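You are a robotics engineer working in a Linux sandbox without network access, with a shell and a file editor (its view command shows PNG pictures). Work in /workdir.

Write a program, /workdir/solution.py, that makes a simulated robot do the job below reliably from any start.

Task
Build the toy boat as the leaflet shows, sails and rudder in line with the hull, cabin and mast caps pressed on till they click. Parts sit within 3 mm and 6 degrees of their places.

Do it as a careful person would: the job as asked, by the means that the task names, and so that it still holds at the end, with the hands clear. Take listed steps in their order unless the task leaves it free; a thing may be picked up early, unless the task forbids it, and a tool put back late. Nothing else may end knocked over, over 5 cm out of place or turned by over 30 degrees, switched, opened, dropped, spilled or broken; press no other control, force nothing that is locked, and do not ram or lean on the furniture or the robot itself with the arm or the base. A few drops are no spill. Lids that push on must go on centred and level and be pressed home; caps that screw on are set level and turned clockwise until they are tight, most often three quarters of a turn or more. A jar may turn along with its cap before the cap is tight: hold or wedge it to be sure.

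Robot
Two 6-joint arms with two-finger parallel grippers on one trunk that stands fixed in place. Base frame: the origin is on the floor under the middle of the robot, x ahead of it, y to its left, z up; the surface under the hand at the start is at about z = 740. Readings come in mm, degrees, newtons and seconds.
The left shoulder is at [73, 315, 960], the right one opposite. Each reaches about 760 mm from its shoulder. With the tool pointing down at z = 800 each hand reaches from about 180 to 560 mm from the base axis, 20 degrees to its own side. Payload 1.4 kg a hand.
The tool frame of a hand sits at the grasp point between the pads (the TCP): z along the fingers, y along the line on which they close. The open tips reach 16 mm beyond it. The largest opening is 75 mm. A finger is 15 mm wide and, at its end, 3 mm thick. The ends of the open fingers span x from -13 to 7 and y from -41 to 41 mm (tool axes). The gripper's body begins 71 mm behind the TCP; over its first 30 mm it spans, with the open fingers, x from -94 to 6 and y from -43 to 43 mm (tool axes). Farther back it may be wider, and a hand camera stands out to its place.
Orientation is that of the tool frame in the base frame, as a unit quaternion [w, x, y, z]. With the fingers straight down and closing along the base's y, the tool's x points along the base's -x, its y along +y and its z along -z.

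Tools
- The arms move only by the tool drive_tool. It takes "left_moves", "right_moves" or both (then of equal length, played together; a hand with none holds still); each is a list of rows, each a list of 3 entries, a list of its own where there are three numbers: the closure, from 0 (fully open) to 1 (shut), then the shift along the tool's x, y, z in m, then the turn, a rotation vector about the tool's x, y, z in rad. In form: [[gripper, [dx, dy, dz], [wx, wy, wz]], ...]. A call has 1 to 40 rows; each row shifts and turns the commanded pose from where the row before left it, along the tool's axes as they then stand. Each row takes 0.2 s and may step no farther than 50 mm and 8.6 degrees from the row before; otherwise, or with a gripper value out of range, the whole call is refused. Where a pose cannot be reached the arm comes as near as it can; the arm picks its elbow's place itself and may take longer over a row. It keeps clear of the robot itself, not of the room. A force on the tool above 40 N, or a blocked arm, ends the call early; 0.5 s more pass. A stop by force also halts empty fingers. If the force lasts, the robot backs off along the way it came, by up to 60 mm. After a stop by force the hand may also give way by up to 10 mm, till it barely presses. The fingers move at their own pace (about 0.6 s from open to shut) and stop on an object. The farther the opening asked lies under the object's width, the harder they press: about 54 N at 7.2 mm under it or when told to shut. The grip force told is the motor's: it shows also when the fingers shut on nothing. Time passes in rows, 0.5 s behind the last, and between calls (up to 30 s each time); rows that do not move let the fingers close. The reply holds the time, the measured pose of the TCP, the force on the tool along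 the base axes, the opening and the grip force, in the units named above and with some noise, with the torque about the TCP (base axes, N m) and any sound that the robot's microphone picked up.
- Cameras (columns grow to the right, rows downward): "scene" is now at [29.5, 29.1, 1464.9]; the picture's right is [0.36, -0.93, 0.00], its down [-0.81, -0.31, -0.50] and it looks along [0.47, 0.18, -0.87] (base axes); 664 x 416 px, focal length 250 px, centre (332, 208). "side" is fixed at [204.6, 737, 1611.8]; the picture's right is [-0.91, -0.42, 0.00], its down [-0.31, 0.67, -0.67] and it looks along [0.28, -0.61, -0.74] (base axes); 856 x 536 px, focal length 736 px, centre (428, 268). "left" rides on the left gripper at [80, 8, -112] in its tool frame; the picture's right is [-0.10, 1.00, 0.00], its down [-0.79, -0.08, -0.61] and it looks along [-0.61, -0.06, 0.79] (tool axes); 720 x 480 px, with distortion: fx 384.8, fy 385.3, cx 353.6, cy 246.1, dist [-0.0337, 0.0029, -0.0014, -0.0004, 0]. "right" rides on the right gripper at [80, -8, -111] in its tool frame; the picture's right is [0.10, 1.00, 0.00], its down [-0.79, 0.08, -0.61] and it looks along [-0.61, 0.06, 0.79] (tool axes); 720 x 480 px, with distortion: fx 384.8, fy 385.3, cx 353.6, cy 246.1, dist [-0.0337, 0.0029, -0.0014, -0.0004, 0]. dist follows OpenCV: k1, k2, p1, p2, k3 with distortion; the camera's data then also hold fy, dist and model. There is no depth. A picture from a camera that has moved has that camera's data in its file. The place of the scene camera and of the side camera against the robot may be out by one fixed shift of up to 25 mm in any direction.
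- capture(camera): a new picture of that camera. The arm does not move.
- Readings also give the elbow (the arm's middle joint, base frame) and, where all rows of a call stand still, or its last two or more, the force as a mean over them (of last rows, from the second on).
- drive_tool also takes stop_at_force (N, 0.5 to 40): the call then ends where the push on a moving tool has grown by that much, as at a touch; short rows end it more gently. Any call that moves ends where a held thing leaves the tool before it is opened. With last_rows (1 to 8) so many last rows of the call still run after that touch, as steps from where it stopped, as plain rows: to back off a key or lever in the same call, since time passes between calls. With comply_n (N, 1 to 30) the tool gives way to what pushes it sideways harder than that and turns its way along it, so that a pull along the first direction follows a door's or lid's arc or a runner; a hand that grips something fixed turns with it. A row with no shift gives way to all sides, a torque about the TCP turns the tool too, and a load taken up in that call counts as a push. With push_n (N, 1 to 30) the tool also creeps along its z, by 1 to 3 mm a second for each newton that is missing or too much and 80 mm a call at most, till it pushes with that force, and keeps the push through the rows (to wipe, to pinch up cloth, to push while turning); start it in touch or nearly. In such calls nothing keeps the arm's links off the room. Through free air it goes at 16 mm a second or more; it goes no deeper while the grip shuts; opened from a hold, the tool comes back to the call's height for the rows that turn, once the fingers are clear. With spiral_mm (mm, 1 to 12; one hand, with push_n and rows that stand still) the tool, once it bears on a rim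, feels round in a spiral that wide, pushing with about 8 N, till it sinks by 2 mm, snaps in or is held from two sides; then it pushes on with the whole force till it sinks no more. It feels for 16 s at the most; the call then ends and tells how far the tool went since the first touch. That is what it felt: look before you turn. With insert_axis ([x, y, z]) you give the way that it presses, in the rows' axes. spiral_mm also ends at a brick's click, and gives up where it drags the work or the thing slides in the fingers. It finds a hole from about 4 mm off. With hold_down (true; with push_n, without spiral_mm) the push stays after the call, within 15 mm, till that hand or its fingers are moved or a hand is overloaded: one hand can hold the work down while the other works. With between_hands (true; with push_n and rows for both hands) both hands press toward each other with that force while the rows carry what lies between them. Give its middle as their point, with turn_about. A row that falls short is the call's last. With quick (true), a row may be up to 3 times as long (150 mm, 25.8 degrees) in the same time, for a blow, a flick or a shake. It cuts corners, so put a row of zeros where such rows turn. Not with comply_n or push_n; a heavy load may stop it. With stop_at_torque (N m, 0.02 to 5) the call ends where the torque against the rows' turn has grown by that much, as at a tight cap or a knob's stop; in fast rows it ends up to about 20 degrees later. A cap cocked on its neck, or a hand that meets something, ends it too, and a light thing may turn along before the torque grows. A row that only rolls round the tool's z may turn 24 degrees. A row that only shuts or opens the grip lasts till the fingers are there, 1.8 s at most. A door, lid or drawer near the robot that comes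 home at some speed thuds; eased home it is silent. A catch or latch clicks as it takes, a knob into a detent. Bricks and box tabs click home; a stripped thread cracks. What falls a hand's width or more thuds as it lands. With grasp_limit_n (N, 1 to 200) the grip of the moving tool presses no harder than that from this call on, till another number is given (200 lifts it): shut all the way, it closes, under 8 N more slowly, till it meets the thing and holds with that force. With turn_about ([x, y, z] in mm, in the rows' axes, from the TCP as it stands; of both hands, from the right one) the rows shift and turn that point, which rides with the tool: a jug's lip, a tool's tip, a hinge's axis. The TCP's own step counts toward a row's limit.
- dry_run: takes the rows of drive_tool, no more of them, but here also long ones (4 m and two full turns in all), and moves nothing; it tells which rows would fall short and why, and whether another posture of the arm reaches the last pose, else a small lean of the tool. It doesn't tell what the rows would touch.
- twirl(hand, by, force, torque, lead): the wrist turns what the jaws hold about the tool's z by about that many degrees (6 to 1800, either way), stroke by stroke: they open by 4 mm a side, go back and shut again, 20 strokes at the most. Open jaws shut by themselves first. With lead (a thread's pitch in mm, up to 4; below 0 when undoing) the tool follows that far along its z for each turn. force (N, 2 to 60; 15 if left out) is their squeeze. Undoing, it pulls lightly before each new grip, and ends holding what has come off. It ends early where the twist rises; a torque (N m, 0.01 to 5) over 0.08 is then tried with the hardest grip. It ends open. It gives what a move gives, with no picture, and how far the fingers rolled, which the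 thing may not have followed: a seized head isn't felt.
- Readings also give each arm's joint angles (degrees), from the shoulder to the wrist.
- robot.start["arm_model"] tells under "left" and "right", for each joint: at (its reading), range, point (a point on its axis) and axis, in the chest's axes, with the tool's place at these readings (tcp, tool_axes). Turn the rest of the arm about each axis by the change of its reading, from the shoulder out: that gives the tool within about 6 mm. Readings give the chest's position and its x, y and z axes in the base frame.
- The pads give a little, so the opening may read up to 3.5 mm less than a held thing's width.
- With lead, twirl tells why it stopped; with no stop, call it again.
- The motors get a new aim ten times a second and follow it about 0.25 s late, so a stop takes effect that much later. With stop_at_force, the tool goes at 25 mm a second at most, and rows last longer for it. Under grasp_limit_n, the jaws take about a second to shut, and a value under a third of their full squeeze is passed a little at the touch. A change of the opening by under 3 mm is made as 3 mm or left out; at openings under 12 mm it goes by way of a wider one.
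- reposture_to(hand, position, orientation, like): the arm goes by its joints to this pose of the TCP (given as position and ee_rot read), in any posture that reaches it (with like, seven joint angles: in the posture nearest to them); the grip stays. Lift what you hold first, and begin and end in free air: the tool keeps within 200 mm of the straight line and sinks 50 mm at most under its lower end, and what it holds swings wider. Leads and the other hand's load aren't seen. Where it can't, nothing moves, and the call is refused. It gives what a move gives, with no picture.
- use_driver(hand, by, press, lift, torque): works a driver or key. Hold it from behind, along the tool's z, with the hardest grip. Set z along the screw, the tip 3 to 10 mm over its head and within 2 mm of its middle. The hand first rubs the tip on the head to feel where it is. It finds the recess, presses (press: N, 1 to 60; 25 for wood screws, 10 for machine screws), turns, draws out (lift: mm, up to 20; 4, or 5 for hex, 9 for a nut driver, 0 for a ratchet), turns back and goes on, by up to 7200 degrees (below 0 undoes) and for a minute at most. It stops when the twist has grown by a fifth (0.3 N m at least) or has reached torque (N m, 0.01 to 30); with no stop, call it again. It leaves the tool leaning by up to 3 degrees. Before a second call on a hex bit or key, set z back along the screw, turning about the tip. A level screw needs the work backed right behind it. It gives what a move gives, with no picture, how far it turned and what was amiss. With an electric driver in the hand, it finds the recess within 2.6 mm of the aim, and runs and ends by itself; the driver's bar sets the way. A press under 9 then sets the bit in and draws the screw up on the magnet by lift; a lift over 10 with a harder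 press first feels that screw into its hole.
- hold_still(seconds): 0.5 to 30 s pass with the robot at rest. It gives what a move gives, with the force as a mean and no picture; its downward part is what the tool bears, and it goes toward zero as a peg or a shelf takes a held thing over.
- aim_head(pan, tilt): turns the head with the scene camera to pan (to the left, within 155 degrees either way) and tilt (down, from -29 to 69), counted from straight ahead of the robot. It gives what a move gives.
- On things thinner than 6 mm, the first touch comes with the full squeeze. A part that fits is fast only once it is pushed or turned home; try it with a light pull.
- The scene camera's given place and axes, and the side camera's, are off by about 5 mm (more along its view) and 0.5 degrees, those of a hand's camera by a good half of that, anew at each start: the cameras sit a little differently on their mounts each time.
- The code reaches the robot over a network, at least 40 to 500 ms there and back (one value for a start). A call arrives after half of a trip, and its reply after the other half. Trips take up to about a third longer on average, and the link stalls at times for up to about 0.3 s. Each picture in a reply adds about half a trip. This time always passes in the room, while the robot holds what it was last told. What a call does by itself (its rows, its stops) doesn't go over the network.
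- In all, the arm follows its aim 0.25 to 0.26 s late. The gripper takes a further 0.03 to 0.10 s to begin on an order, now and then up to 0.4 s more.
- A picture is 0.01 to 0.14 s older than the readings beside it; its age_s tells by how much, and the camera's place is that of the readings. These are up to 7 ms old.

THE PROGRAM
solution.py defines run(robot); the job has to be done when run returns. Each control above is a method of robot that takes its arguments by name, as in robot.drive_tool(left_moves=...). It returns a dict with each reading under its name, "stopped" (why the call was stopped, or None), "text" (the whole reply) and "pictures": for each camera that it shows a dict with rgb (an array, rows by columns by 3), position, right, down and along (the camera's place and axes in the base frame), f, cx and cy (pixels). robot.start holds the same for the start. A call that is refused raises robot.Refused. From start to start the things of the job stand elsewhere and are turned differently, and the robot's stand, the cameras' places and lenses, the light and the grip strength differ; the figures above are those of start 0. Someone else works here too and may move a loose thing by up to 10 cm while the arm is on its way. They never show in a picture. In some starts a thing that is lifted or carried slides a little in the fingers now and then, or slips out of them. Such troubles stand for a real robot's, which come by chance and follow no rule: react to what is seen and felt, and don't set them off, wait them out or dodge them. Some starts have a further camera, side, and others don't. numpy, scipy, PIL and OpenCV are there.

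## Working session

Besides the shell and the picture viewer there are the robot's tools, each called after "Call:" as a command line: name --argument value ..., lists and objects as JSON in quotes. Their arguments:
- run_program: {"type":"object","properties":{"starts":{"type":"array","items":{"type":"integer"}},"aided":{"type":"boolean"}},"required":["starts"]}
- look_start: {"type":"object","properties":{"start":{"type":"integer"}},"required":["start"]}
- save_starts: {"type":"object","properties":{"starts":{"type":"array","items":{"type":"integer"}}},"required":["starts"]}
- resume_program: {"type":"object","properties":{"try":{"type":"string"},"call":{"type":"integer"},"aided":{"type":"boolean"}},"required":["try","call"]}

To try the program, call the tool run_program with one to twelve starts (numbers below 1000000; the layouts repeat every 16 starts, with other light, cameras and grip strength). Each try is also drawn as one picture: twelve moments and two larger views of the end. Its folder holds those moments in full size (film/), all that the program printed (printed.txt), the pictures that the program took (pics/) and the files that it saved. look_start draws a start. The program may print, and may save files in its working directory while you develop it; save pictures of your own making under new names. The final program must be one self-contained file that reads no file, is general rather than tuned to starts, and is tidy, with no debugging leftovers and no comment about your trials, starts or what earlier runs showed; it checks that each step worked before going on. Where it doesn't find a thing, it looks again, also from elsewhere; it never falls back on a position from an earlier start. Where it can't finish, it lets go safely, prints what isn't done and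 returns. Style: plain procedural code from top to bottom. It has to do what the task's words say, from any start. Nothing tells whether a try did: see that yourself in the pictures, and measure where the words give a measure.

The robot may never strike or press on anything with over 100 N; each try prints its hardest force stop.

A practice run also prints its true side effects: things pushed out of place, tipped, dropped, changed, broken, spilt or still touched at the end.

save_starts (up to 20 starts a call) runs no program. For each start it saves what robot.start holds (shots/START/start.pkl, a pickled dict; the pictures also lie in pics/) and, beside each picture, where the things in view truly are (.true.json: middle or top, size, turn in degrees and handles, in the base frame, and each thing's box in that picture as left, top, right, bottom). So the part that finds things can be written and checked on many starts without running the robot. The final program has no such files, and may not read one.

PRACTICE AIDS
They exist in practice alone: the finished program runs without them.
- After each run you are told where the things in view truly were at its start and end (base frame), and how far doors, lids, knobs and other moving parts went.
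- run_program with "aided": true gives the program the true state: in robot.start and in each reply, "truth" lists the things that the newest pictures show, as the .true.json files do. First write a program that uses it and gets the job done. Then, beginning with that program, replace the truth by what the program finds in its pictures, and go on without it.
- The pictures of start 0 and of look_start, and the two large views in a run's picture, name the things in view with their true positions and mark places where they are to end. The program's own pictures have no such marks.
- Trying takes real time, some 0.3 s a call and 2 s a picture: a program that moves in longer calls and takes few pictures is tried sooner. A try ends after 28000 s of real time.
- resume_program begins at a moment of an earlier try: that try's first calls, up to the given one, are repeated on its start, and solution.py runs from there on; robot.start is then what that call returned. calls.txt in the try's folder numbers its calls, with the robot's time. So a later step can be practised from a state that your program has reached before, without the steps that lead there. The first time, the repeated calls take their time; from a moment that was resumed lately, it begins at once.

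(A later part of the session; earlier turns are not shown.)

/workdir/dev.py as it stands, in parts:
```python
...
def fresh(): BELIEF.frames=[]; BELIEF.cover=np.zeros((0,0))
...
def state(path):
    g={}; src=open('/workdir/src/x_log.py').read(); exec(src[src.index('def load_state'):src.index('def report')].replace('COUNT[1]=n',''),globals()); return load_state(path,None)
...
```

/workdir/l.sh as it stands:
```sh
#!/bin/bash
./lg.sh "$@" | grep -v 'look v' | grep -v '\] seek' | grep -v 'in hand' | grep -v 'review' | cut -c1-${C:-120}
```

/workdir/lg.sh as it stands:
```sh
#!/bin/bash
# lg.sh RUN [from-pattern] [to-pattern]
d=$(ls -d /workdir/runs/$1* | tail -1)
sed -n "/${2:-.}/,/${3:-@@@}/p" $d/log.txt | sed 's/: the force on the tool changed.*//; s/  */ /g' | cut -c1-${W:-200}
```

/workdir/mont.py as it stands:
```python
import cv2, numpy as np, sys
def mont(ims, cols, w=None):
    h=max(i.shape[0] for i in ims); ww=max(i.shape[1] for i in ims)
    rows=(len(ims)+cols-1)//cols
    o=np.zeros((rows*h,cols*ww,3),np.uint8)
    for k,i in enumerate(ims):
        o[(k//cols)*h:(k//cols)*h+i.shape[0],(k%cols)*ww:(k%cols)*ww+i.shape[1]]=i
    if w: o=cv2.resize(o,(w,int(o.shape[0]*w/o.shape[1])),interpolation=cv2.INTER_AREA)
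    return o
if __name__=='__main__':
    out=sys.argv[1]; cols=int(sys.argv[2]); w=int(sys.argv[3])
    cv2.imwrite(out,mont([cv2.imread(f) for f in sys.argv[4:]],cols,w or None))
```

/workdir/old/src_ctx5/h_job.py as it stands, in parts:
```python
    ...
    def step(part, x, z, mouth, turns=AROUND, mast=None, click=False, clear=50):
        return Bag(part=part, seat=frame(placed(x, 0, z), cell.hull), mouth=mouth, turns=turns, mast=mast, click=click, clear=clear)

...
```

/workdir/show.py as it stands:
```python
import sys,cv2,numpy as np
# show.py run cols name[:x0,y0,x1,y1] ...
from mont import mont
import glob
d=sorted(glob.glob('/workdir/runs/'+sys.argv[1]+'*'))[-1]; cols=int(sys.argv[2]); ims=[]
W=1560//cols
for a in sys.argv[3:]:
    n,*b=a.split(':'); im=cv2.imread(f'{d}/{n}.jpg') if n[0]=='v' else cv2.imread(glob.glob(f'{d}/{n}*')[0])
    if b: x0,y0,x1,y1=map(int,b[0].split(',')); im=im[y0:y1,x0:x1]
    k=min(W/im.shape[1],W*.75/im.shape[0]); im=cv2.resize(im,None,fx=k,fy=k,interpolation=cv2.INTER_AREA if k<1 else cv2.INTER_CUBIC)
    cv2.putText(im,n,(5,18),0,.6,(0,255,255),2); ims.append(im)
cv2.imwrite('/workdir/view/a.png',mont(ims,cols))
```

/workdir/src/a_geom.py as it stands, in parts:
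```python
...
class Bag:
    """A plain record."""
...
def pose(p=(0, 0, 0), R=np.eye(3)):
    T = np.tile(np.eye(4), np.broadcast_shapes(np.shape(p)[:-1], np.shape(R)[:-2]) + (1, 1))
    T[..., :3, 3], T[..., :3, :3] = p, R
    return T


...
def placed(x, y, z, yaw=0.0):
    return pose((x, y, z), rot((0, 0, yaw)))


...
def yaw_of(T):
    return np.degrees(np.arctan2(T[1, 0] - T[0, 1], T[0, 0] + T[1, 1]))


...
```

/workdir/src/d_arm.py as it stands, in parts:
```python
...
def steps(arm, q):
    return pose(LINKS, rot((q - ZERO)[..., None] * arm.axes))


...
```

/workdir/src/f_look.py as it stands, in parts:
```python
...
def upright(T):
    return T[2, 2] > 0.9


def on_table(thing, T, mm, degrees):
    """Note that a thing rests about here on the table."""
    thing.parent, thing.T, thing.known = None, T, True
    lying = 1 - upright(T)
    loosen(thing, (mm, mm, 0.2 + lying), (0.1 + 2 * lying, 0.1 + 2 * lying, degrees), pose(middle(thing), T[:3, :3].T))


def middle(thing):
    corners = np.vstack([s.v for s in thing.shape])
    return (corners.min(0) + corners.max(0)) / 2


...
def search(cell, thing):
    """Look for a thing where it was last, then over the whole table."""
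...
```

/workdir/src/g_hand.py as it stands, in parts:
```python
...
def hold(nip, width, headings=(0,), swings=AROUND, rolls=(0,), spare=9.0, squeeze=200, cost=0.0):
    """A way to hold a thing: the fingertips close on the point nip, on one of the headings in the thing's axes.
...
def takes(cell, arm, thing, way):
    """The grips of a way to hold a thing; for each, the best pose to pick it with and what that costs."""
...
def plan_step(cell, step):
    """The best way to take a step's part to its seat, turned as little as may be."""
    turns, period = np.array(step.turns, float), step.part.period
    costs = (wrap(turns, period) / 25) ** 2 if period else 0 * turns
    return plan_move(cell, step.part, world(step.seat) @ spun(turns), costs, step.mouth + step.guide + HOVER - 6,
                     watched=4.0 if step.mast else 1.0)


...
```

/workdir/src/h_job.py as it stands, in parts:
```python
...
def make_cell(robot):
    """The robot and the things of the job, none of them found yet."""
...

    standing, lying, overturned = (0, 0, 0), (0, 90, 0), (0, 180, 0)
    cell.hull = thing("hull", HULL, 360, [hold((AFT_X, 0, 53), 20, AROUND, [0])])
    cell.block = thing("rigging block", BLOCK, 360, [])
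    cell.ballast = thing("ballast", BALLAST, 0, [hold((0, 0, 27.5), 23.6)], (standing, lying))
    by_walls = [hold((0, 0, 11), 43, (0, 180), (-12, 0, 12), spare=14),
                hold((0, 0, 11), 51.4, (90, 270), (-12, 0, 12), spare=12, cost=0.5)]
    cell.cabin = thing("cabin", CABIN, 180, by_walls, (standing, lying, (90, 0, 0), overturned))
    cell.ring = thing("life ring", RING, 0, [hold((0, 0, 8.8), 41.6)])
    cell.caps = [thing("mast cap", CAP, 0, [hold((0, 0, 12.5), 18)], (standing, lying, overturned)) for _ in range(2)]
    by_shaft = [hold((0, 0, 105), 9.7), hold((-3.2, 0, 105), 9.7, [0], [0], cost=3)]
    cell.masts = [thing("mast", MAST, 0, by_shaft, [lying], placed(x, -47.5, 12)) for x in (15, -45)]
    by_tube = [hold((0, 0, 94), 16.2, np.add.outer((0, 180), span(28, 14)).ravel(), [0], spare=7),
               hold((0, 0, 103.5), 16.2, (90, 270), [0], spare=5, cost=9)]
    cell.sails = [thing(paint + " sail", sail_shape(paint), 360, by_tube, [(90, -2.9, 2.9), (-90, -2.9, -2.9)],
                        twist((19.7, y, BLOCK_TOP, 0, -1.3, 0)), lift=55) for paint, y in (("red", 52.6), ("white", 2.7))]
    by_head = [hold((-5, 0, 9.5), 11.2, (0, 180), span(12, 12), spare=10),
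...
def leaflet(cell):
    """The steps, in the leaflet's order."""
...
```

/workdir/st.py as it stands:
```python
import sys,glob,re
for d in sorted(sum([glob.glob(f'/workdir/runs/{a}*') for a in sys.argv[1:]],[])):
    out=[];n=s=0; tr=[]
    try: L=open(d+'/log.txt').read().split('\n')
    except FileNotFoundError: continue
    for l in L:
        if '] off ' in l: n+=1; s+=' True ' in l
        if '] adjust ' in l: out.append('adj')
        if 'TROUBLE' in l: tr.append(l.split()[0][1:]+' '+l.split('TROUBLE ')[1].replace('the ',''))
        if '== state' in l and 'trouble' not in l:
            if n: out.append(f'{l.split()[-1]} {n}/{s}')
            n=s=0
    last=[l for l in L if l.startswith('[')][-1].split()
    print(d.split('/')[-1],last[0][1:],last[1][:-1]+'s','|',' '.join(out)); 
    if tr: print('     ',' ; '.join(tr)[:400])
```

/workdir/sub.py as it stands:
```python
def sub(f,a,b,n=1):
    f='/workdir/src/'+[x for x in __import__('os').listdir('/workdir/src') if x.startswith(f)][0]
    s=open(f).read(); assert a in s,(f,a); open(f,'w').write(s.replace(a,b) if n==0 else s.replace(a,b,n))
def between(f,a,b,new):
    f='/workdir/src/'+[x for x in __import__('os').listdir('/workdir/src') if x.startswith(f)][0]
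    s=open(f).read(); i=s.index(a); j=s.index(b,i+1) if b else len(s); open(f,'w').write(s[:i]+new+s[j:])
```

```bash
cd /workdir; python st.py 034; echo ---- 220; ./l.sh 034_start220 'TROUBLE the red sail sl' 'state sail' | head -30; echo ---- 222;  ./l.sh 034_start222 'state moor' 'state ballast' | head -60
```

```text
034_start208 624 1043s | ballast 5/0 cabin 5/0 rudder 6/0 ring 5/1 mast 7/0 mast 5/0 adj sail 8/0 adj sail 9/0 cap 21/7 cap 5/0
034_start210 850 1066s | ballast 4/0 cabin 7/1 rudder 5/1
      204 life ring slipped from fingers ; 284 life ring is not to be seen ; 368 life ring is not to be seen ; 448 life ring is not to be seen ; 528 life ring is not to be seen ; 608 life ring is not to be seen ; 688 life ring is not to be seen ; 768 life ring is not to be seen ; 848 life ring is not to be seen
034_start211 623 1102s | ballast 8/0 cabin 13/2 adj rudder 5/0 ring 5/0 mast 7/1 mast 5/0 adj sail 10/0 adj sail 8/0 cap 3/0 cap 5/0
      291 rigging block is not where it was
034_start212 610 994s | ballast 6/0 cabin 6/1 rudder 5/0 ring 5/0 mast 4/0 mast 5/0 adj sail 9/0 adj sail 8/0 cap 9/1 cap 8/1
034_start214 566 890s | ballast 5/0 cabin 8/2 rudder 6/1 ring 6/0 mast 4/0 mast 8/0 sail 9/0 sail 9/0 cap 4/0 cap 5/0
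      270 rigging block has been moved
034_start216 672 987s | ballast 5/0 cabin 4/0 rudder 6/0 ring 5/0 mast 7/0 mast 7/0 adj sail 8/0 adj sail 9/0 cap 15/3 cap 16/3
034_start217 653 957s | ballast 5/0 cabin 18/5 adj rudder 5/0 ring 4/0 mast 6/0 mast 7/0 adj sail 8/1 adj sail 10/1 cap 4/0 cap 12/2
      39 mast cap has been moved
034_start219 519 649s | ballast 4/0 cabin 22/2 rudder 5/0 ring 5/0
      94 cabin has been moved ; 296 mast slipped from fingers ; 324 mast is out of reach ; 353 mast is out of reach ; 380 mast is out of reach ; 408 mast is out of reach ; 436 mast is out of reach ; 463 mast is out of reach ; 489 mast is out of reach ; 517 mast is out of reach
034_start220 605 1099s | ballast 4/0 cabin 18/5 rudder 5/1 ring 4/0 mast 5/0 mast 7/0 adj sail 7/0 sail 8/0 cap 3/0 cap 5/0
      277 rigging block has been moved ; 375 red sail slipped from fingers
034_start221 599 842s | ballast 7/0 cabin 14/3 rudder 5/0 ring 6/0 mast 7/1 mast 5/1 adj sail 7/0 adj sail 8/0 cap 6/1 cap 4/0
      230 life ring has been moved ; 233 life ring has been moved
034_start222 450 708s | ballast 4/0 cabin 6/1 rudder 5/0 ring 4/0 mast 5/0 mast 5/0
      73 ballast is out of reach ; 104 ballast slipped from fingers ; 138 ballast is out of reach ; 424 hull is not where it was ; 443 rigging block has been moved ; 443 red sail is out of reach ; 443 red sail is out of reach ; 443 red sail is out of reach ; 443 red sail is out of reach ; 443 red sail is out of reach ; 443 red sail is out of reach ; 443 red sail is out of reach
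034_start223 547 809s | ballast 5/0 cabin 4/0 rudder 6/0 ring 5/0 mast 5/0 mast 5/0 sail 8/0 adj sail 8/0 cap 4/0 cap 4/0
---- 220
[375 670] TROUBLE the red sail slipped from the fingers
[375 670] == state trouble
[383 681] plan red sail left 26.5 [-58.1 -58.1 -75.7] -29.2 [ 0. 0. 103.5]
[390 687] at grip red sail [0.5 0.2 1.1 0.1 0.4 0.2]
[391 687] gripped 15.2 16.2
[401 707] off [-1.1 -2.8] 29.2 0.9 -0.3 False [1.1 1.8 0.6]
[410 719] off [-0.9 -0.5] 15.1 0.3 0.1 False [0.4 0.8 0.5]
[419 731] off [-0. -0.] 5.7 0.1 -0.0 False [0.3 0.6 0.4]
[422 736] off [-0.9 -0.3] -7.0 0.2 -0.1 False [0.6 1. 0.5]
[426 743] off [-0.1 -1.2] -51.5 0.3 0.2 False [0.6 1. 0.5]
[430 752] off [-0.9 0.9] -96.5 0.3 -0.1 False [0.6 0.9 0.5]
[434 762] off [ 0.1 -1.8] -114.8 0.2 -0.0 False [0.5 0.7 0.5]
[438 771] seen on red sail mast 295.0 0.87
[438 771] result red sail [ 0.3 -0.8] 1.0 3.3 60.9 False
[438 771] adjust red sail left 1.4 60.9 -0.0
[447 781] at grip red sail [ 0.4 -0.6 0.9 0.1 -0.2 0.1]
[448 782] gripped 14.6 16.2
[449 784] turn 60.4
[451 799] turn 0.2
[454 803] seen on red sail mast 124.0 0.94
[454 803] result red sail [-1. -0.3] 0.8 2.6 0.4 False
[454 803] == state sail
---- 222
[73 155] == state moor
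[73 156] TROUBLE the ballast is out of reach
[73 156] == state trouble
[95 177] plan ballast right 1.5 [ 0. -10. 0.] 44.6 [ 0. 0. 27.5]
[102 183] at grip ballast [-0.6 0. 2. -0.1 -0.3 -0.3]
[103 183] gripped 22.9 23.6
[104 185] TROUBLE the ballast slipped from the fingers
[104 185] == state trouble
[105 185] truth ballast weight [ 342. -241. 752.] 99.0 90
[124 206] at grip ballast [ 0.8 -0.2 -0.1 -0.1 -0. 0.1]
[125 206] gripped 23.0 23.6
[134 215] down [ 381.2 -212.9 751.5] 90.3
[138 218] TROUBLE the ballast is out of reach
[138 218] == state trouble
[153 230] at grip ballast [1. 0. 0.4 0.2 0.2 0.3]
[154 231] gripped 22.7 23.6
[161 242] down [ 394.6 -164. 742. ] 2.6
[165 245] plan ballast right 1.5 [ 0. -10. 0.] 44.6 [ 0. 0. 27.5]
[172 251] at grip ballast [-0.1 -0. -0.5 0.1 -0.1 -0.5]
[173 252] gripped 22.9 23.6
[182 264] off [ 0.2 -1.9] 23.8 1.0 0.0 False [0.5 0.2 0.5]
[186 269] off [-0.2 -0.4] 6.3 0.6 0.0 False [0.4 0.2 0.5]
[189 274] off [-0.7 -0.4] -6.4 0.6 0.0 False [0.5 0.2 0.5]
[193 278] off [0.6 0.8] -18.3 0.0 0.0 False [0.6 0.2 0.5]
[197 282] seen on ballast hull 49.0 0.91
[197 282] result ballast [-0.6 -0.4] -0.5 0.3 0.0 False
[197 282] == state ballast
```

```bash
cd /workdir && ./lg.sh 034_start222 'plan red sail' | cut -c1-200 | head -70; echo ---- 219; ./lg.sh 034_start219 'state ring' | cut -c1-160 | head -40
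```

```text
[399 577] plan red sail left 3.1 [ 6.8 -27.4 27.4] -105.1 [ 0. 0. 94.]
[404 583] look v084 rigging_block 62/1.00 red_sail 117/0.85 white_sail 80/0.99
[406 585] look v085 rigging_block 101/1.00 red_sail 144/0.87 white_sail 91/0.82
[409 586] at grip red sail [-0.7 0.7 -0.2 0.1 -0.6 -0.1]
[410 587] gripped 14.4 16.2
[412 590] look v086 red_sail 50/0.28
[412 591] look v087 red_sail 121/0.59
[412 591] in hand [13.5 0.4 1. ] 20.0 1.2
[415 597] look v088 red_sail 143/0.60 mast 13/0.93
[415 597] in hand [15.3 0.7 -0.4] 23.1 0.9
[415 597] off [17. 25.5] -27.1 3.2 0.5 False [1.1 1. 1.5]
[418 608] look v089 red_sail 92/0.48 hull 34/0.89 mast 23/0.46
[418 608] look v090 red_sail 109/0.60 hull 36/0.92 mast 46/0.46
[418 608] off [12. 12.3] -74.0 3.5 0.5 False [2.1 1.1 1.4]
[421 622] look v091 red_sail 39/0.28 hull 77/0.92 mast 62/0.70
[421 623] look v092 red_sail 84/0.65 hull 82/0.80 mast 59/0.54
[421 623] off [17. 14.] -110.6 12.5 0.4 True [2.3 1.6 1.7]
[422 628] truth mast [287. -58. 856.] 142.0 3
[423 630] says stopped in row 4 (left hand)
[424 631] look v093 red_sail 44/0.29 hull 9/0.08 cabin 0/0.00 mast 15/0.31
[424 635] TROUBLE the hull is not where it was
[424 635] == state trouble
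[429 660] seek hull 0.41 377 0.95 [322.9 6.9 740. ] -123
[433 674] seek hull 0.50 530 0.92 [324.8 6.7 740. ] -123
[433 674] plan red sail left 1.4 [ 1.6 -0.3 27.8] -108.7 [ 0. 0. 94.]
[434 676] look v094 red_sail 76/0.44
[434 676] look v095 red_sail 78/0.45
[434 676] in hand [ 0.7 -0.6 21.7] -0.1 1.9
[436 680] truth rigging block [476. 392. 777.] -97.0 0
[436 680] travel left 2 [ 10.2 31.4 68.6 78.4 91.1 -75.8] [ 0.2 -0.3 0.9 -0.2 -2.7 1. ] None
[443 691] look v096 red_sail 103/0.69 rigging_block 0/0.00 white_sail 0/0.00 || red_sail 63/0.50 rigging_block 2/0.01 white_sail 14/0.15
[443 693] seek rigging block 0.77 127 0.94 [478. 403.7 740. ] -95
[443 693] seek rigging block 0.72 112 0.82 [478.2 403.8 740. ] 85
[443 693] TROUBLE the rigging block has been moved
[443 693] == state trouble
[443 693] TROUBLE the red sail is out of reach
[443 693] == state trouble
[443 693] TROUBLE the red sail is out of reach
[443 693] == state trouble
[443 693] TROUBLE the red sail is out of reach
[443 693] == state trouble
[443 693] TROUBLE the red sail is out of reach
[443 693] == state trouble
[443 693] TROUBLE the red sail is out of reach
[443 693] == state trouble
[443 693] TROUBLE the red sail is out of reach
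[443 693] == state trouble
[443 693] TROUBLE the red sail is out of reach
[443 693] == state trouble
[443 693] FAILED sail the red sail is out of reach
[444 701] says stopped in row 17 (left hand)
[445 702] truth red sail [513. 241. 746.] 175.0 90
[450 708] hull True [324.8 6.7 740. ] -122.5 0.0 [2. 2. 0.2 0.1 0.1 0.4]
[450 708] rigging block True [478. 403.7 740. ] -94.6 0.0 [3.7 3.7 0.2 0.1 0.1 0.5]
[450 708] ballast True [314. -9.5 761.5] 42.6 0.4 [2.1 2. 0.5 1. 1.1 0.4]
[450 708] cabin True [313.9 -10.3 780.3] 57.7 0.2 [2. 2. 0.2 0.1 0.1 0.4]
[450 708] life ring True [368.8 76.8 780. ] 57.7 0.1 [2. 2.2 0.3 0.6 0.6 0.4]
[450 708] mast cap True [ 561.8 -278.8 740. ] 0.1 0.0 [2.4 2.5 0.2 0.1 0.1 7.9]
[450 708] mast cap True [ 506.8 -410.3 740. ] -0.8 0.0 [3.3 2.2 0.2 0.1 0.1 7.2]
[450 708] mast True [284.6 -56.8 779.4] -62.7 0.2 [2. 2. 0.4 0.5 2.1 0.4]
[450 708] mast True [343.7 36.2 779.3] -47.9 0.2 [2.1 2. 0.5 0.2 0.6 0.4]
[450 708] red sail True [454.6 281.2 764.8] -108.4 2.0 [8.5 4.6 3.5 2.1 4. 0.8]
[450 708] white sail True [479. 383.6 778.3] -94.9 1.2 [3.7 3.6 0.3 0.2 0.2 1.6]
[450 708] rudder True [398.9 122.2 780.7] -121.4 2.7 [2. 2.4 0.3 0.4 0.3 0.6]
[450 708] left [-2.2 10.7 -0.5 0.4 -0.4 0.1] [-0.3 0.2 -0.2 0.4 -2.1 4.8] [-3.5 -1.1 -0.6 0.2 0. -0. ] [1.9 2.3 1.5 0.2 0.2 0.3]
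[450 708] right [-6. 4.8 0.8 -0.3 -0.5 0. ] [ 0. 0.3 -0. -0.5 0.1 -2. ] [-0.2 1. -0.7 0.1 -0.1 -0.2] [2.3 2.3 1.9 0.3 0.3 0.3]
---- 219
[282 424] == state ring
[282 424] plan mast left 0.6 [ 0. -28. 0.] -45.0 [ 0. 0. 105.]
[287 432] look v072 rigging_block 110/1.00 mast 106/0.95 mast 121/0.95 red_sail 58/0.95 white_sail 141/0.98
[289 434] look v073 rigging_block 121/1.00 mast 128/0.93 mast 158/0.95 red_sail 36/0.84 white_sail 115/1.00
[291 435] at grip mast [-1.2 0.3 -1.5 -0.3 -0.1 -0.1]
[292 436] gripped 8.8 9.7
[294 439] look v074 mast 115/0.76
[294 439] in hand [0.5 0. 1.1] 27.5 0.0
[296 443] says stopped in row 13 (left hand): the held thing left the tool; the commanded pose is now the measured one
[296 443] TROUBLE the mast slipped from the fingers
[296 443] == state trouble
[300 447] seek mast 0.67 66 0.96 [497.2 225.1 745.1] -70
[300 447] seek mast 0.67 61 0.91 [547.8 85. 744.7] 110
[304 451] seek mast 0.64 113 0.99 [499.6 224.9 745.2] -70
[304 451] seek mast 0.62 101 0.88 [548.9 84.6 744.9] 109
[307 455] look v075 mast 188/0.99
[309 458] look v076 mast 216/0.99
[311 459] at grip mast [ 0.2 -0.5 -0.7 0.2 -0.2 0.1]
[312 460] gripped 8.5 9.7
[314 463] look v077 mast 150/1.00
[314 463] in hand [-0.3 0. -1. ] 127.9 0.1
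[317 467] look v078 mast 152/0.99
[317 467] in hand [-0.5 0.1 -1.1] 127.9 0.1
[320 470] down [402.7 322.6 743.2] 89.2
[321 471] truth mast [470. 290. 745.] -120.0 90
[324 474] look v079 mast 201/1.00
[324 474] TROUBLE the mast is out of reach
[324 474] == state trouble
[328 479] seek mast 0.83 76 0.95 [405.2 327.5 745.8] -30
[328 479] seek mast 0.80 73 0.88 [524.5 258.1 744.7] 150
[328 479] seek mast 0.72 55 0.95 [454.8 457.6 745.1] 122
[328 479] seek mast 0.71 57 0.95 [371.7 588.3 744.7] -58
[332 483] seek mast 0.84 92 0.72 [527.2 255.4 744.4] 150
[332 483] seek mast 0.83 98 0.81 [407.3 325. 746.1] -30
[335 486] look v080 mast 179/0.98
[338 488] look v081 mast 214/0.98
[340 489] at grip mast [ 0.7 0.3 -1.8 -0.1 0.1 0.2]
[341 490] gripped 8.5 9.7
[343 492] look v082 mast 154/0.97
[343 492] in hand [-0.8 -0. 1.1] 90.1 0.2
```

```bash
cd /workdir && python show.py 034_start222 3 v085_0 v086_0 v087_0 v088_0 v090_0 v092_0 v093_0 v095_0 v096_1
```

```text
(no output)
```

View /workdir/view/a.png

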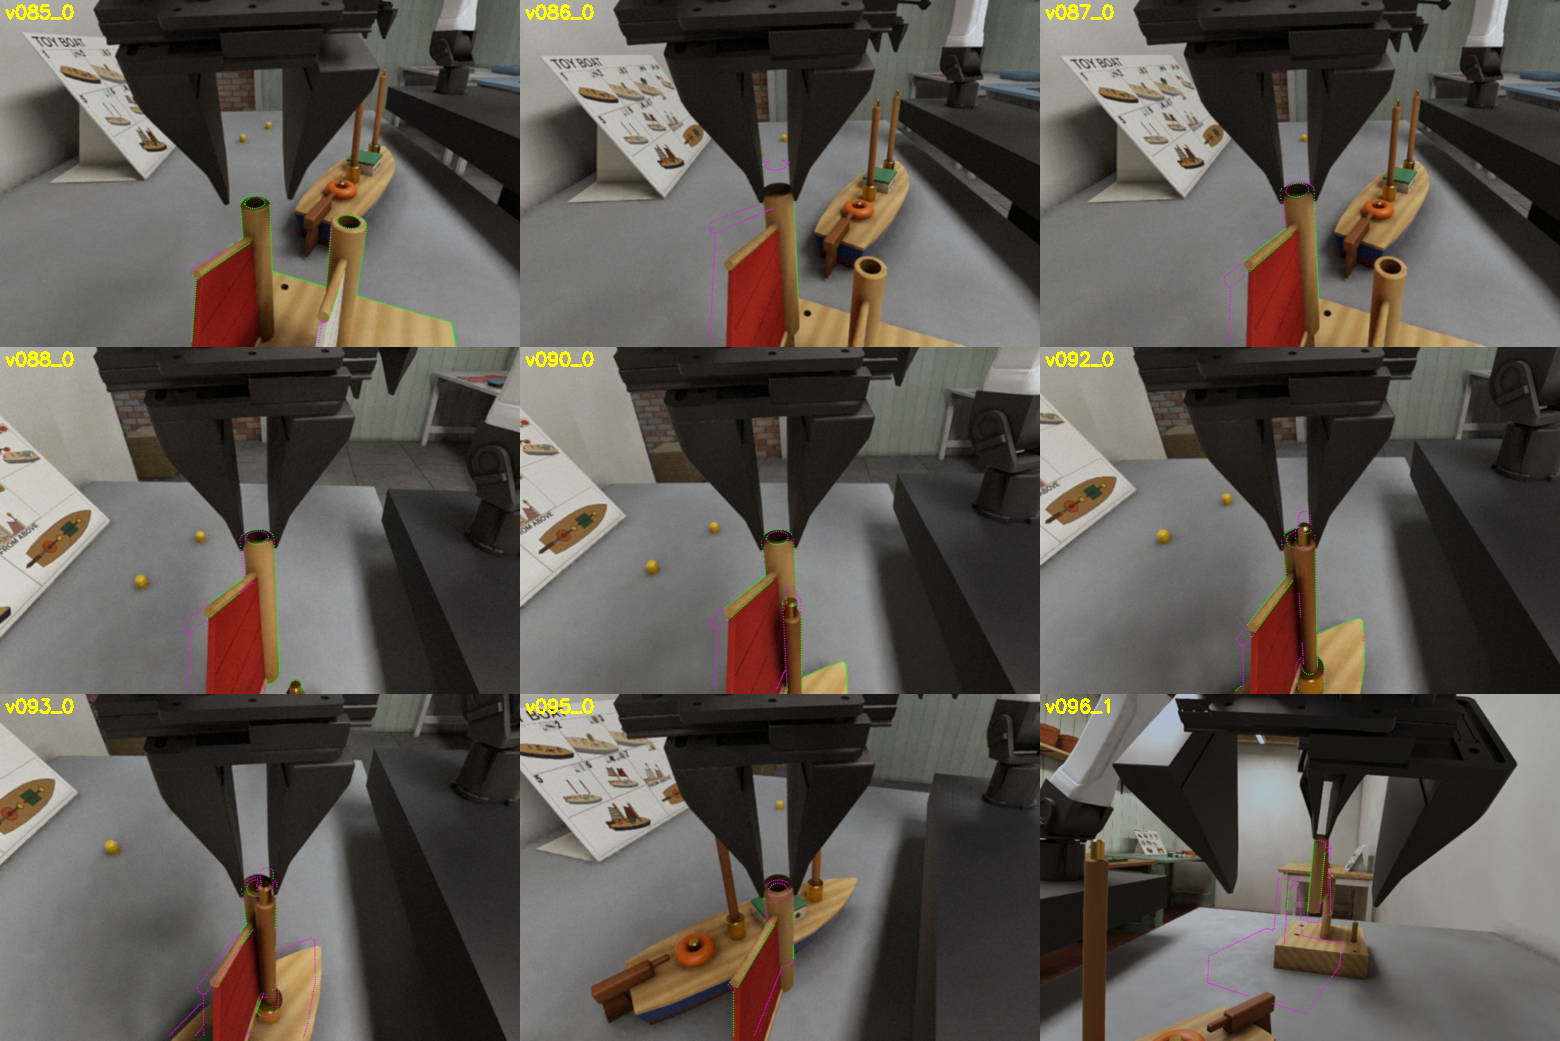

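```bash
cd /workdir && python - <<'E'
import glob,re,numpy as np
for f in sorted(glob.glob('runs/*/log.txt')):
    name=''; last=None
    for l in open(f):
        l=re.sub(r' +',' ',l)
        m=re.search(r'\] (at grip|plan) ([a-z ]+?) (\[|left|right)',l)
        if m: name=m[2]; last=None
        m=re.search(r'in hand \[(.*?)\] (\S+) (\S+)',l)
        if m:
            v=np.array(m[1].split(),float)
            if np.linalg.norm(v)>6 and (last is None or np.linalg.norm(v-last)>4): print(f[5:-8],name,l.strip()[:70])
            last=v
        if 'left the tool' in l or 'slipped' in l: print(f[5:-8],name,l.strip()[:90])
E
./l.sh 034_start210 'state rudder' | head -12; ls runs/034_start210/pics | sed -n '60,75p'
```

```text
017_start11 hull [28 78] says stopped in row 7 (left hand): the held thing left the tool; the commanded pos
017_start11 hull [28 78] TROUBLE the hull slipped from the fingers
017_start4 rudder [114 218] says stopped in row 7 (left hand): the held thing left the tool; the commanded p
017_start4 rudder [114 218] TROUBLE the rudder slipped from the fingers
022_start26 hull [25 62] says stopped in row 7 (left hand): the held thing left the tool; the commanded pos
022_start26 hull [25 62] TROUBLE the hull slipped from the fingers
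028_start100 ballast [69 195] says stopped in row 6 (right hand): the held thing left the tool; the commanded p
028_start100 ballast [69 195] TROUBLE the ballast slipped from the fingers
028_start105 mast cap [628 1054] in hand [ 1.2 0.2 -6.3] 46.7 -0.3
028_start105 mast cap [801 1279] in hand [ 2.3 0.1 -8.1] 48.2 -0.5
028_start98 hull [29 135] in hand [-6.5 0.4 2.6] 45.1 -0.6
028_start98 hull [31 147] in hand [-11.9 0.5 -20. ] 48.3 -0.9
028_start99 hull [71 253] says stopped in row 7 (left hand): the held thing left the tool; the commanded po
028_start99 hull [71 253] TROUBLE the hull slipped from the fingers
032_start105 mast cap [465 480] in hand [ 9.2 -0. -10.3] 66.1 0.2
032_start105 mast cap [633 748] in hand [ 8.1 -0.2 -9.3] 71.9 0.6
032_start105 mast cap [807 1065] in hand [ 7.5 -0.2 -8.9] 72.6 0.7
032_start105 mast cap [1002 1524] in hand [ 7.7 0. -10. ] 69.6 0.4
034_start210 hull [45 124] in hand [-10.7 -0.1 9.1] 45.1 1.0
034_start210 life ring [204 353] says stopped in row 9 (right hand): the held thing left the tool; the commanded 
034_start210 life ring [204 353] TROUBLE the life ring slipped from the fingers
034_start211 mast cap [540 927] in hand [ 3.2 -0.1 -5.4] 23.5 0.0
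034_start219 mast [296 443] says stopped in row 13 (left hand): the held thing left the tool; the commanded 
034_start219 mast [296 443] TROUBLE the mast slipped from the fingers
034_start220 rudder [211 383] in hand [8.8 0.5 2.1] 29.1 -5.7
034_start220 rudder [218 403] in hand [11.2 0.4 6.5] 19.8 -4.0
034_start220 red sail [375 670] says heard: thud, thud / stopped in row 11 (left hand): the held thing left the 
034_start220 red sail [375 670] TROUBLE the red sail slipped from the fingers
034_start222 ballast [104 185] TROUBLE the ballast slipped from the fingers
034_start222 red sail [412 591] in hand [13.5 0.4 1. ] 20.0 1.2
034_start222 red sail [434 676] in hand [ 0.7 -0.6 21.7] -0.1 1.9
[189 336] == state rudder
[189 336] plan life ring right 2.9 [ 0. -10. 0.] 69.0 [0. 0. 8.8]
[199 346] at grip life ring [-0.2 -0.2 0.3 0.1 0.1 -0.3]
[200 347] gripped 39.8 41.6
[204 353] says stopped in row 9 (right hand): the held thing left the tool; the commanded pose is now the measured one
[204 353] TROUBLE the life ring slipped from the fingers
[204 353] == state trouble
[284 451] TROUBLE the life ring is not to be seen
[284 451] == state trouble
[297 469] truth mast [490. 352. 827.] -124.0 5
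[368 547] TROUBLE the life ring is not to be seen
[368 548] == state trouble
118_right.png
120_right.json
120_right.png
126_right.json
126_right.png
133_right.json
133_right.png
134_left.json
134_left.png
137_right.json
137_right.png
138_left.json
138_left.png
141_right.json
141_right.png
143_left.json
```

```bash
cd /workdir && ls runs/034_start210/pics | grep png | awk -F_ '$1>=200 && $1<=290' | tr '\n' ' '; python show.py 034_start210 3 $(ls runs/034_start210/pics | grep png | awk -F_ '$1>=204 && $1<=290' | head -6 | sed 's/^/pics\//')
```

```text
200_left.png 201_right.png 204_left.png 205_right.png 209_left.png 210_right.png 212_left.png 213_right.png 216_left.png 217_right.png 220_left.png 221_right.png 227_right.png 230_right.png 236_right.png 242_right.png 249_left.png 256_right.png 262_left.png 269_right.png 275_left.png 280_left.png 286_right.png 290_right.png 
```

View /workdir/view/a.png

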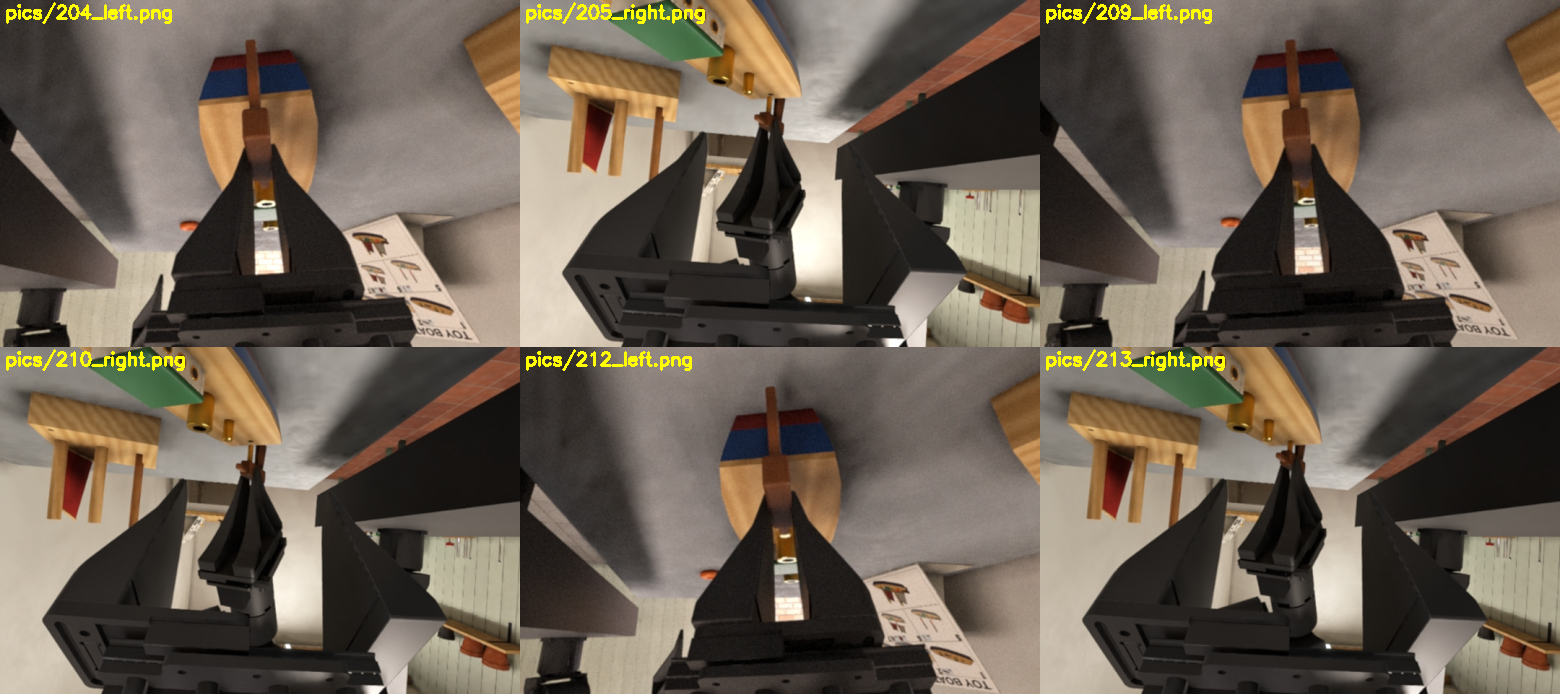

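```bash
cd /workdir && cat rp.py; sed -n 203,235p runs/034_start210/calls.txt | cut -c1-110; ls runs/034_start210/pics | grep png | awk -F_ '$1>=225 && $1<=330' | tr '\n' ' '
```

```text
from dev import *
from PIL import Image
def pic(run,name):
    f=glob.glob(f'/workdir/runs/{run}*/pics/{name}.json')[0]; d=json.load(open(f)); d['rgb']=np.array(Image.open(f[:-5]+'.png').convert('RGB')); return d
def feed(cell,run,names):
    views=[]
    for n in names:
        arm=cell.arms['right' in n]; p=pic(run,n); before=arm.reading
        cell.robot=Bag(capture=lambda camera:{'pictures':{camera:p}})
        v=snap(cell,arm); shake(arm,apart(before,arm.reading)); views.append(v)
    return views
def opening(arm,o):
    arm.opening=o
    for f,s in zip(arm.fingers,(1,-1)): f.T=pose((0,s*o/2,0))
203 314.6 s dry_run
204 317.5 s drive_tool
205 317.9 s dry_run
206 318.3 s dry_run
207 321.5 s drive_tool
208 321.8 s capture
209 322.8 s dry_run
210 327.2 s drive_tool
211 327.5 s dry_run
212 327.8 s dry_run
213 332.9 s drive_tool
214 333.2 s capture
215 334.0 s dry_run
216 339.1 s drive_tool
217 339.6 s dry_run
218 340.0 s dry_run
219 345.0 s drive_tool
220 345.3 s capture
221 346.2 s dry_run
222 351.0 s drive_tool
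223 351.4 s dry_run
224 351.7 s dry_run
225 356.8 s drive_tool
226 357.2 s capture
227 358.1 s dry_run
228 363.1 s drive_tool
229 363.5 s dry_run
230 363.8 s dry_run
231 368.3 s drive_tool
232 368.6 s capture
233 369.5 s dry_run
234 373.9 s drive_tool
235 374.2 s dry_run
227_right.png 230_right.png 236_right.png 242_right.png 249_left.png 256_right.png 262_left.png 269_right.png 275_left.png 280_left.png 286_right.png 290_right.png 297_left.png 301_left.png 308_right.png 312_right.png 318_left.png 322_left.png 329_right.png 
```

```bash
cd /workdir && grep -n capture runs/034_start210/calls.txt | awk -F: '{n++; if($1>=199 && $1<=286) print n, $0}' | tr '\n' ';'; ls runs/034_start210/pics | grep png | sed -n '45,75p' | tr '\n' ' '; python show.py 034_start210 3 pics/242_right.png pics/249_left.png pics/256_right.png pics/262_left.png pics/269_right.png pics/286_right.png
```

```text
62 202:202 314.0 s capture;63 208:208 321.8 s capture;64 214:214 333.2 s capture;65 220:220 345.3 s capture;66 226:226 357.2 s capture;67 232:232 368.6 s capture;68 238:238 380.3 s capture;69 242:242 384.5 s capture;70 248:248 396.9 s capture;71 252:252 403.1 s capture;72 258:258 414.4 s capture;73 262:262 419.5 s capture;74 268:268 430.5 s capture;75 272:272 435.6 s capture;76 278:278 446.7 s capture;77 282:282 452.4 s capture;157_right.png 158_left.png 178_right.png 179_left.png 185_left.png 187_left.png 193_left.png 200_left.png 201_right.png 204_left.png 205_right.png 209_left.png 210_right.png 212_left.png 213_right.png 216_left.png 217_right.png 220_left.png 221_right.png 227_right.png 230_right.png 236_right.png 242_right.png 249_left.png 256_right.png 262_left.png 269_right.png 275_left.png 280_left.png 286_right.png 290_right.png 
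```

View /workdir/view/a.png

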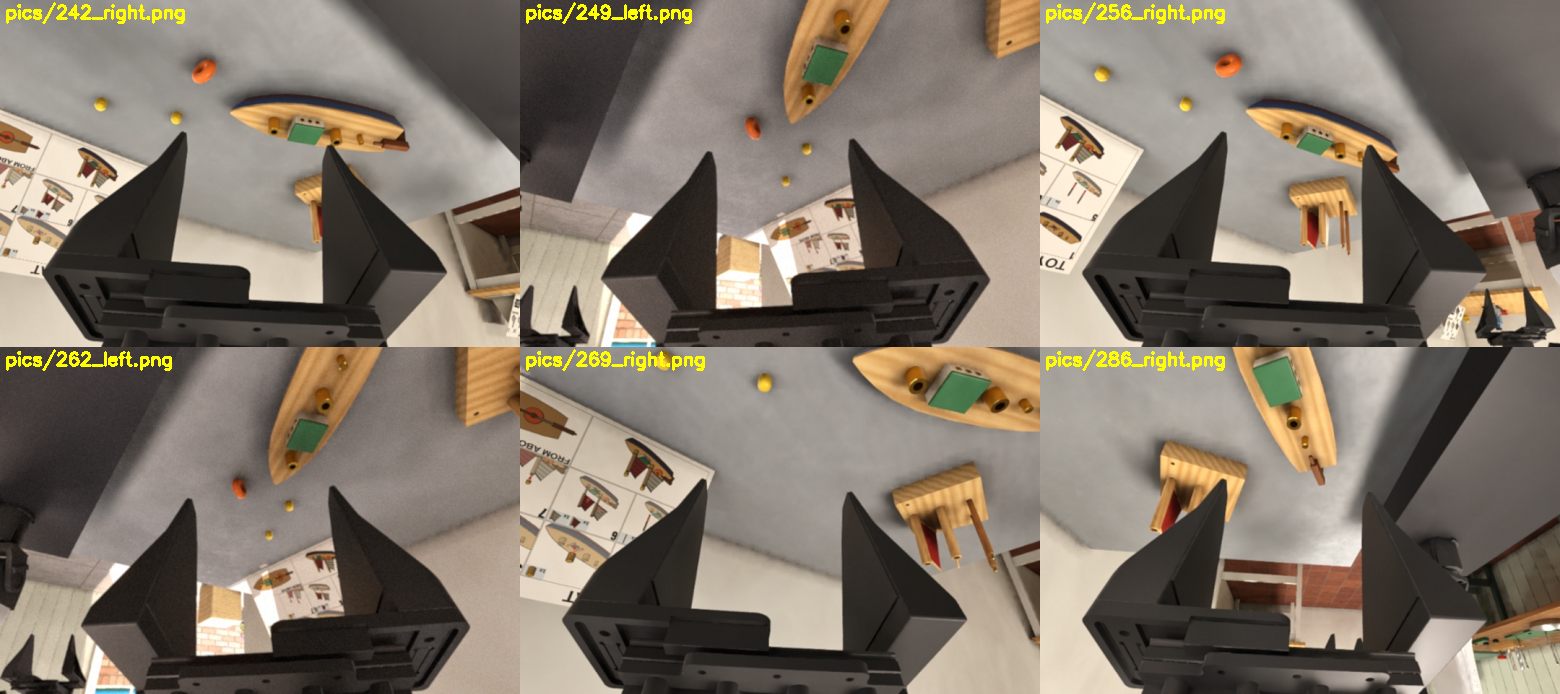

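```bash
cd /workdir && export OPENBLAS_NUM_THREADS=1 && python - <<'E'
from sub import *
sub('h_','''[hold((0, 0, 8.8), 41.6)])''','''[hold((0, 0, 8.8), 41.6)], (standing, lying))''')
E
cat >> dev.py <<'E'
def restate(path):
    fresh(); new=make_cell(Bag(start=pickle.load(open('/workdir/shots/0/start.pkl','rb')))); nsteps=leaflet(new); cell=state(glob.glob(path)[0])
    for a,b in zip(cell.things,new.things): a.holds,a.rests,a.shape,a.lift=b.holds,b.rests,b.shape,b.lift
    for a,b in zip(cell.steps,nsteps): a.__dict__.update({k:v for k,v in b.__dict__.items() if k not in('part','seat','mast','fast')})
    for a in cell.arms:
        if a.held: a.way=min(a.held.holds,key=lambda w:np.linalg.norm(w.nip-a.way.nip)+abs(w.width-a.way.width))
    return cell
E
cat > t_lie.py <<'E'
from dev import *
run=sys.argv[1]
sts=sorted(f for f in glob.glob(f'runs/{run}/state_*') if 'trouble' not in f)
for k in map(int,sys.argv[2:]):
    cell=restate(sts[k+1]); step=cell.steps[k]; part=step.part
    for r,rest in enumerate(part.rests):
        if upright(rest): continue
        print(part.name,r,'hull',cell.hull.T[:2,3].round(),round(yaw_of(cell.hull.T))); t0=time.time()
        for x,y in ((300,-300),(420,-300),(520,-200),(500,0),(300,380)):
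            out=''
            for yaw in range(0,360,30):
                on_table(part,placed(x,y,740,yaw)@rest@pose(-middle(part)*0),1,1)
                p=plan_step(cell,step)
                pick=min(takes(cell,a,part,w)[2].min() for a in cell.arms for w in part.holds)
                out+='%5s'%(('%s%.0f'%(p.arm.name[0],p.cost)) if p else '.' if np.isfinite(pick) else 'X')
            print('  ',(x,y),out)
        print('  t',round((time.time()-t0)/60,2))
E
(python t_lie.py 034_start223 4 5 2 > /tmp/a.txt &  python t_lie.py 034_start223 6 0 1 3 8 > /tmp/b.txt; wait); cat /tmp/a.txt /tmp/b.txt
```

```text
mast 0 hull [311.  40.] -90
   (300, -300)    r8   r8   r8   r8    .    X    X    X    .   r7   r8   r8
   (420, -300)   r11  r10   r9   r8   r8    X    X    X   r7   r7   r9  r10
   (520, -200)     .    .    .  r10   r8    X    X    X   r9   r7  r11    .
   (500, 0)     .    .    .   l8    .  r11    X  l11    X   r8    .    .
   (300, 380)     .  l10   l8   l7    .    X    X    X    X  l10  l10  l11
  t 0.11
mast 0 hull [312.  39.] -90
   (300, -300)    r8   r8   r7   r9    .    X    X    X    .   r7   r7   r8
   (420, -300)     .    .  r10   r7   r7    X    X    X   r7   r7  r10    .
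   (520, -200)     .    .    .    .  r10    X    X    X   r9   r7    .    .
   (500, 0)     .    .    .   l8    .    .    X  l11    X   r8    .    .
   (300, 380)   l10  l10   l9   l8    .    X    X    X    X  l10  l10  l10
  t 0.1
rudder 0 hull [311.  39.] -90
   (300, -300)     .    .    .    .    .    .    .    .    X    X    X    .
   (420, -300)     .    .    X    .    .    .    .    .    X    X    X    X
   (520, -200)     .    .    .    .    .    .    .    .    X    X    X    X
   (500, 0)     .    .    .    .    .    .    .    .    .    X    .    X
   (300, 380)     .    .    .    .    .    .    .    .    X    X    X    X
  t 0.26
rudder 1 hull [311.  39.] -90
   (300, -300)     .    .    X    X    X    .    .    .    .    .    .    .
   (420, -300)     .    .    X    X    X    X    .    .    X    X    .    .
   (520, -200)     .    .    X    X    X    X    .    .    .    .    .    .
   (500, 0)     .    X    .    X    .    X    .    .    .    .    .    .
   (300, 380)     .    .    X    X    X    X    .    .    .    .    .    .
  t 0.28
red sail 0 hull [312.  40.] -90
   (300, -300)   r31  r31  r31  r31  r31  r31  r31    X    X    X    X  r31
   (420, -300)   r31  r31  r31  r32  r31  r31  r31  r31  r40  r40  r40  r31
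   (520, -200)   r31    .    X    X    X    .  r31  r31  r40  r40  r40  r32
   (500, 0)   r31    X    X    X    X    X  l33  r40  r40    X  r40  r40
   (300, 380)     .    .    .    .    .  l33  l33    X    X    X    X    .
  t 0.07
red sail 1 hull [312.  40.] -90
   (300, -300)   r25  r26    X    X    X    X  r25  r25  r25  r25  r25  r25
   (420, -300)   r25  r25    .    .    .  r25  r25  r25  r25  r26  r25  r25
   (520, -200)     .  r25    .    .    .    .  r25  r25    .    X    X    X
   (500, 0)   l27    .  r26    .    .    .  r26  r25    X    X    X    X
   (300, 380)   l26  l28    X    X    X    X    .  l29  l27  l28  l28  l27
  t 0.07
ballast 1 hull [309.  41.] -90
   (300, -300)    r6   r5   r4   r6    .    .    .    .    .   r4   r4   r6
   (420, -300)     .    .   r6   r4   r4    .    .    .   r6   r9   r7    .
   (520, -200)     .    .    .    .   r6    .    .    .    .   r4    .    .
   (500, 0)     .    .    .   l5    .   r7    .    .    .   r5    .    .
   (300, 380)     .    .   l6   l4    .    .    .    .    .   l4   l7    .
  t 0.13
cabin 1 hull [310.  39.] -90
   (300, -300)    r4   r3   r3   r3   r7    .    .    .   r7   r3   r3   r4
   (420, -300)     .   r7   r4   r3   r3    .    .    .   r3   r3   r4   r7
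   (520, -200)     .    .    .   r6   r4    .    .    .    .   r3   r6    .
   (500, 0)     .    .    .   l4   r7   r4    .   l5    .   r4   r5    .
   (300, 380)     .    .   l5   l3    .    .    .    .   l7   l3   l4    .
  t 0.06
cabin 2 hull [310.  39.] -90
   (300, -300)     .    .    .    .    .    .    .    .    .    .    .    .
   (420, -300)     .    .    .    .    .    .    .    .    .    .    .    .
   (520, -200)     .    .    .    .    .    .    .    .    .    .    .    .
   (500, 0)     .    .    .    .    .    .    .    .    .    .    .    .
   (300, 380)     .    .    .    .    .    .    .    .    .    .    .    .
  t 0.06
cabin 3 hull [310.  39.] -90
   (300, -300)     .    .    .    .    .    .    .    .    .    .    .    .
   (420, -300)     .    .    .    .    .    .    .    .    .    .    .    .
   (520, -200)     .    .    .    .    .    .    .    .    .    .    .    .
   (500, 0)     .    .    .    .    .    .    .    .    .    .    .    .
   (300, 380)     .    X    .    .    X    .    .    X    .    .    X    .
  t 0.04
life ring 1 hull [311.  40.] -90
   (300, -300)    r7   r6   r6   r6    .    .    .    .    .   r6   r6   r6
   (420, -300)     .    .   r7   r6   r6    .    .    .   r6   r6   r7    .
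   (520, -200)     .    .    .  r10   r8  l16    .    .    .   r6  r10    .
   (500, 0)     .    .  l10   l7   l8  r11    .   l8    .   r7  r10    .
   (300, 380)     .   l9   l8   l7  l11    .    .    .  l11   l7   l8    .
  t 0.17
mast cap 1 hull [311.  40.] -90
   (300, -300)    r3   r3   r3   r3   r6    .    .    .   r6   r3   r3   r3
   (420, -300)    r6   r5   r3   r3   r3   r9   r9   r9   r3   r3   r3   r5
   (520, -200)     .    .    .   r5   r4  r10   r9   r9   r9   r3   r6    .
   (500, 0)     X    .    .   l3   l9   r6  r12   l6   r9   r4    .    .
   (300, 380)    l5   l4   l3   l2   l6    .    .    .  l11   l3   l3   l5
  t 0.12
mast cap 2 hull [311.  40.] -90
   (300, -300)     X    X    X    X    X    X    X    X    X    X    X    X
   (420, -300)     X    X    X    X    X    X    X    X    X    X    X    X
   (520, -200)     X    X    X    X    X    X    X    X    X    X    X    X
   (500, 0)     X    X    X    X    X    X    X    X    X    X    X    X
   (300, 380)     X    X    X    X    X    X    X    X    X    X    X    X
  t 0.07
```

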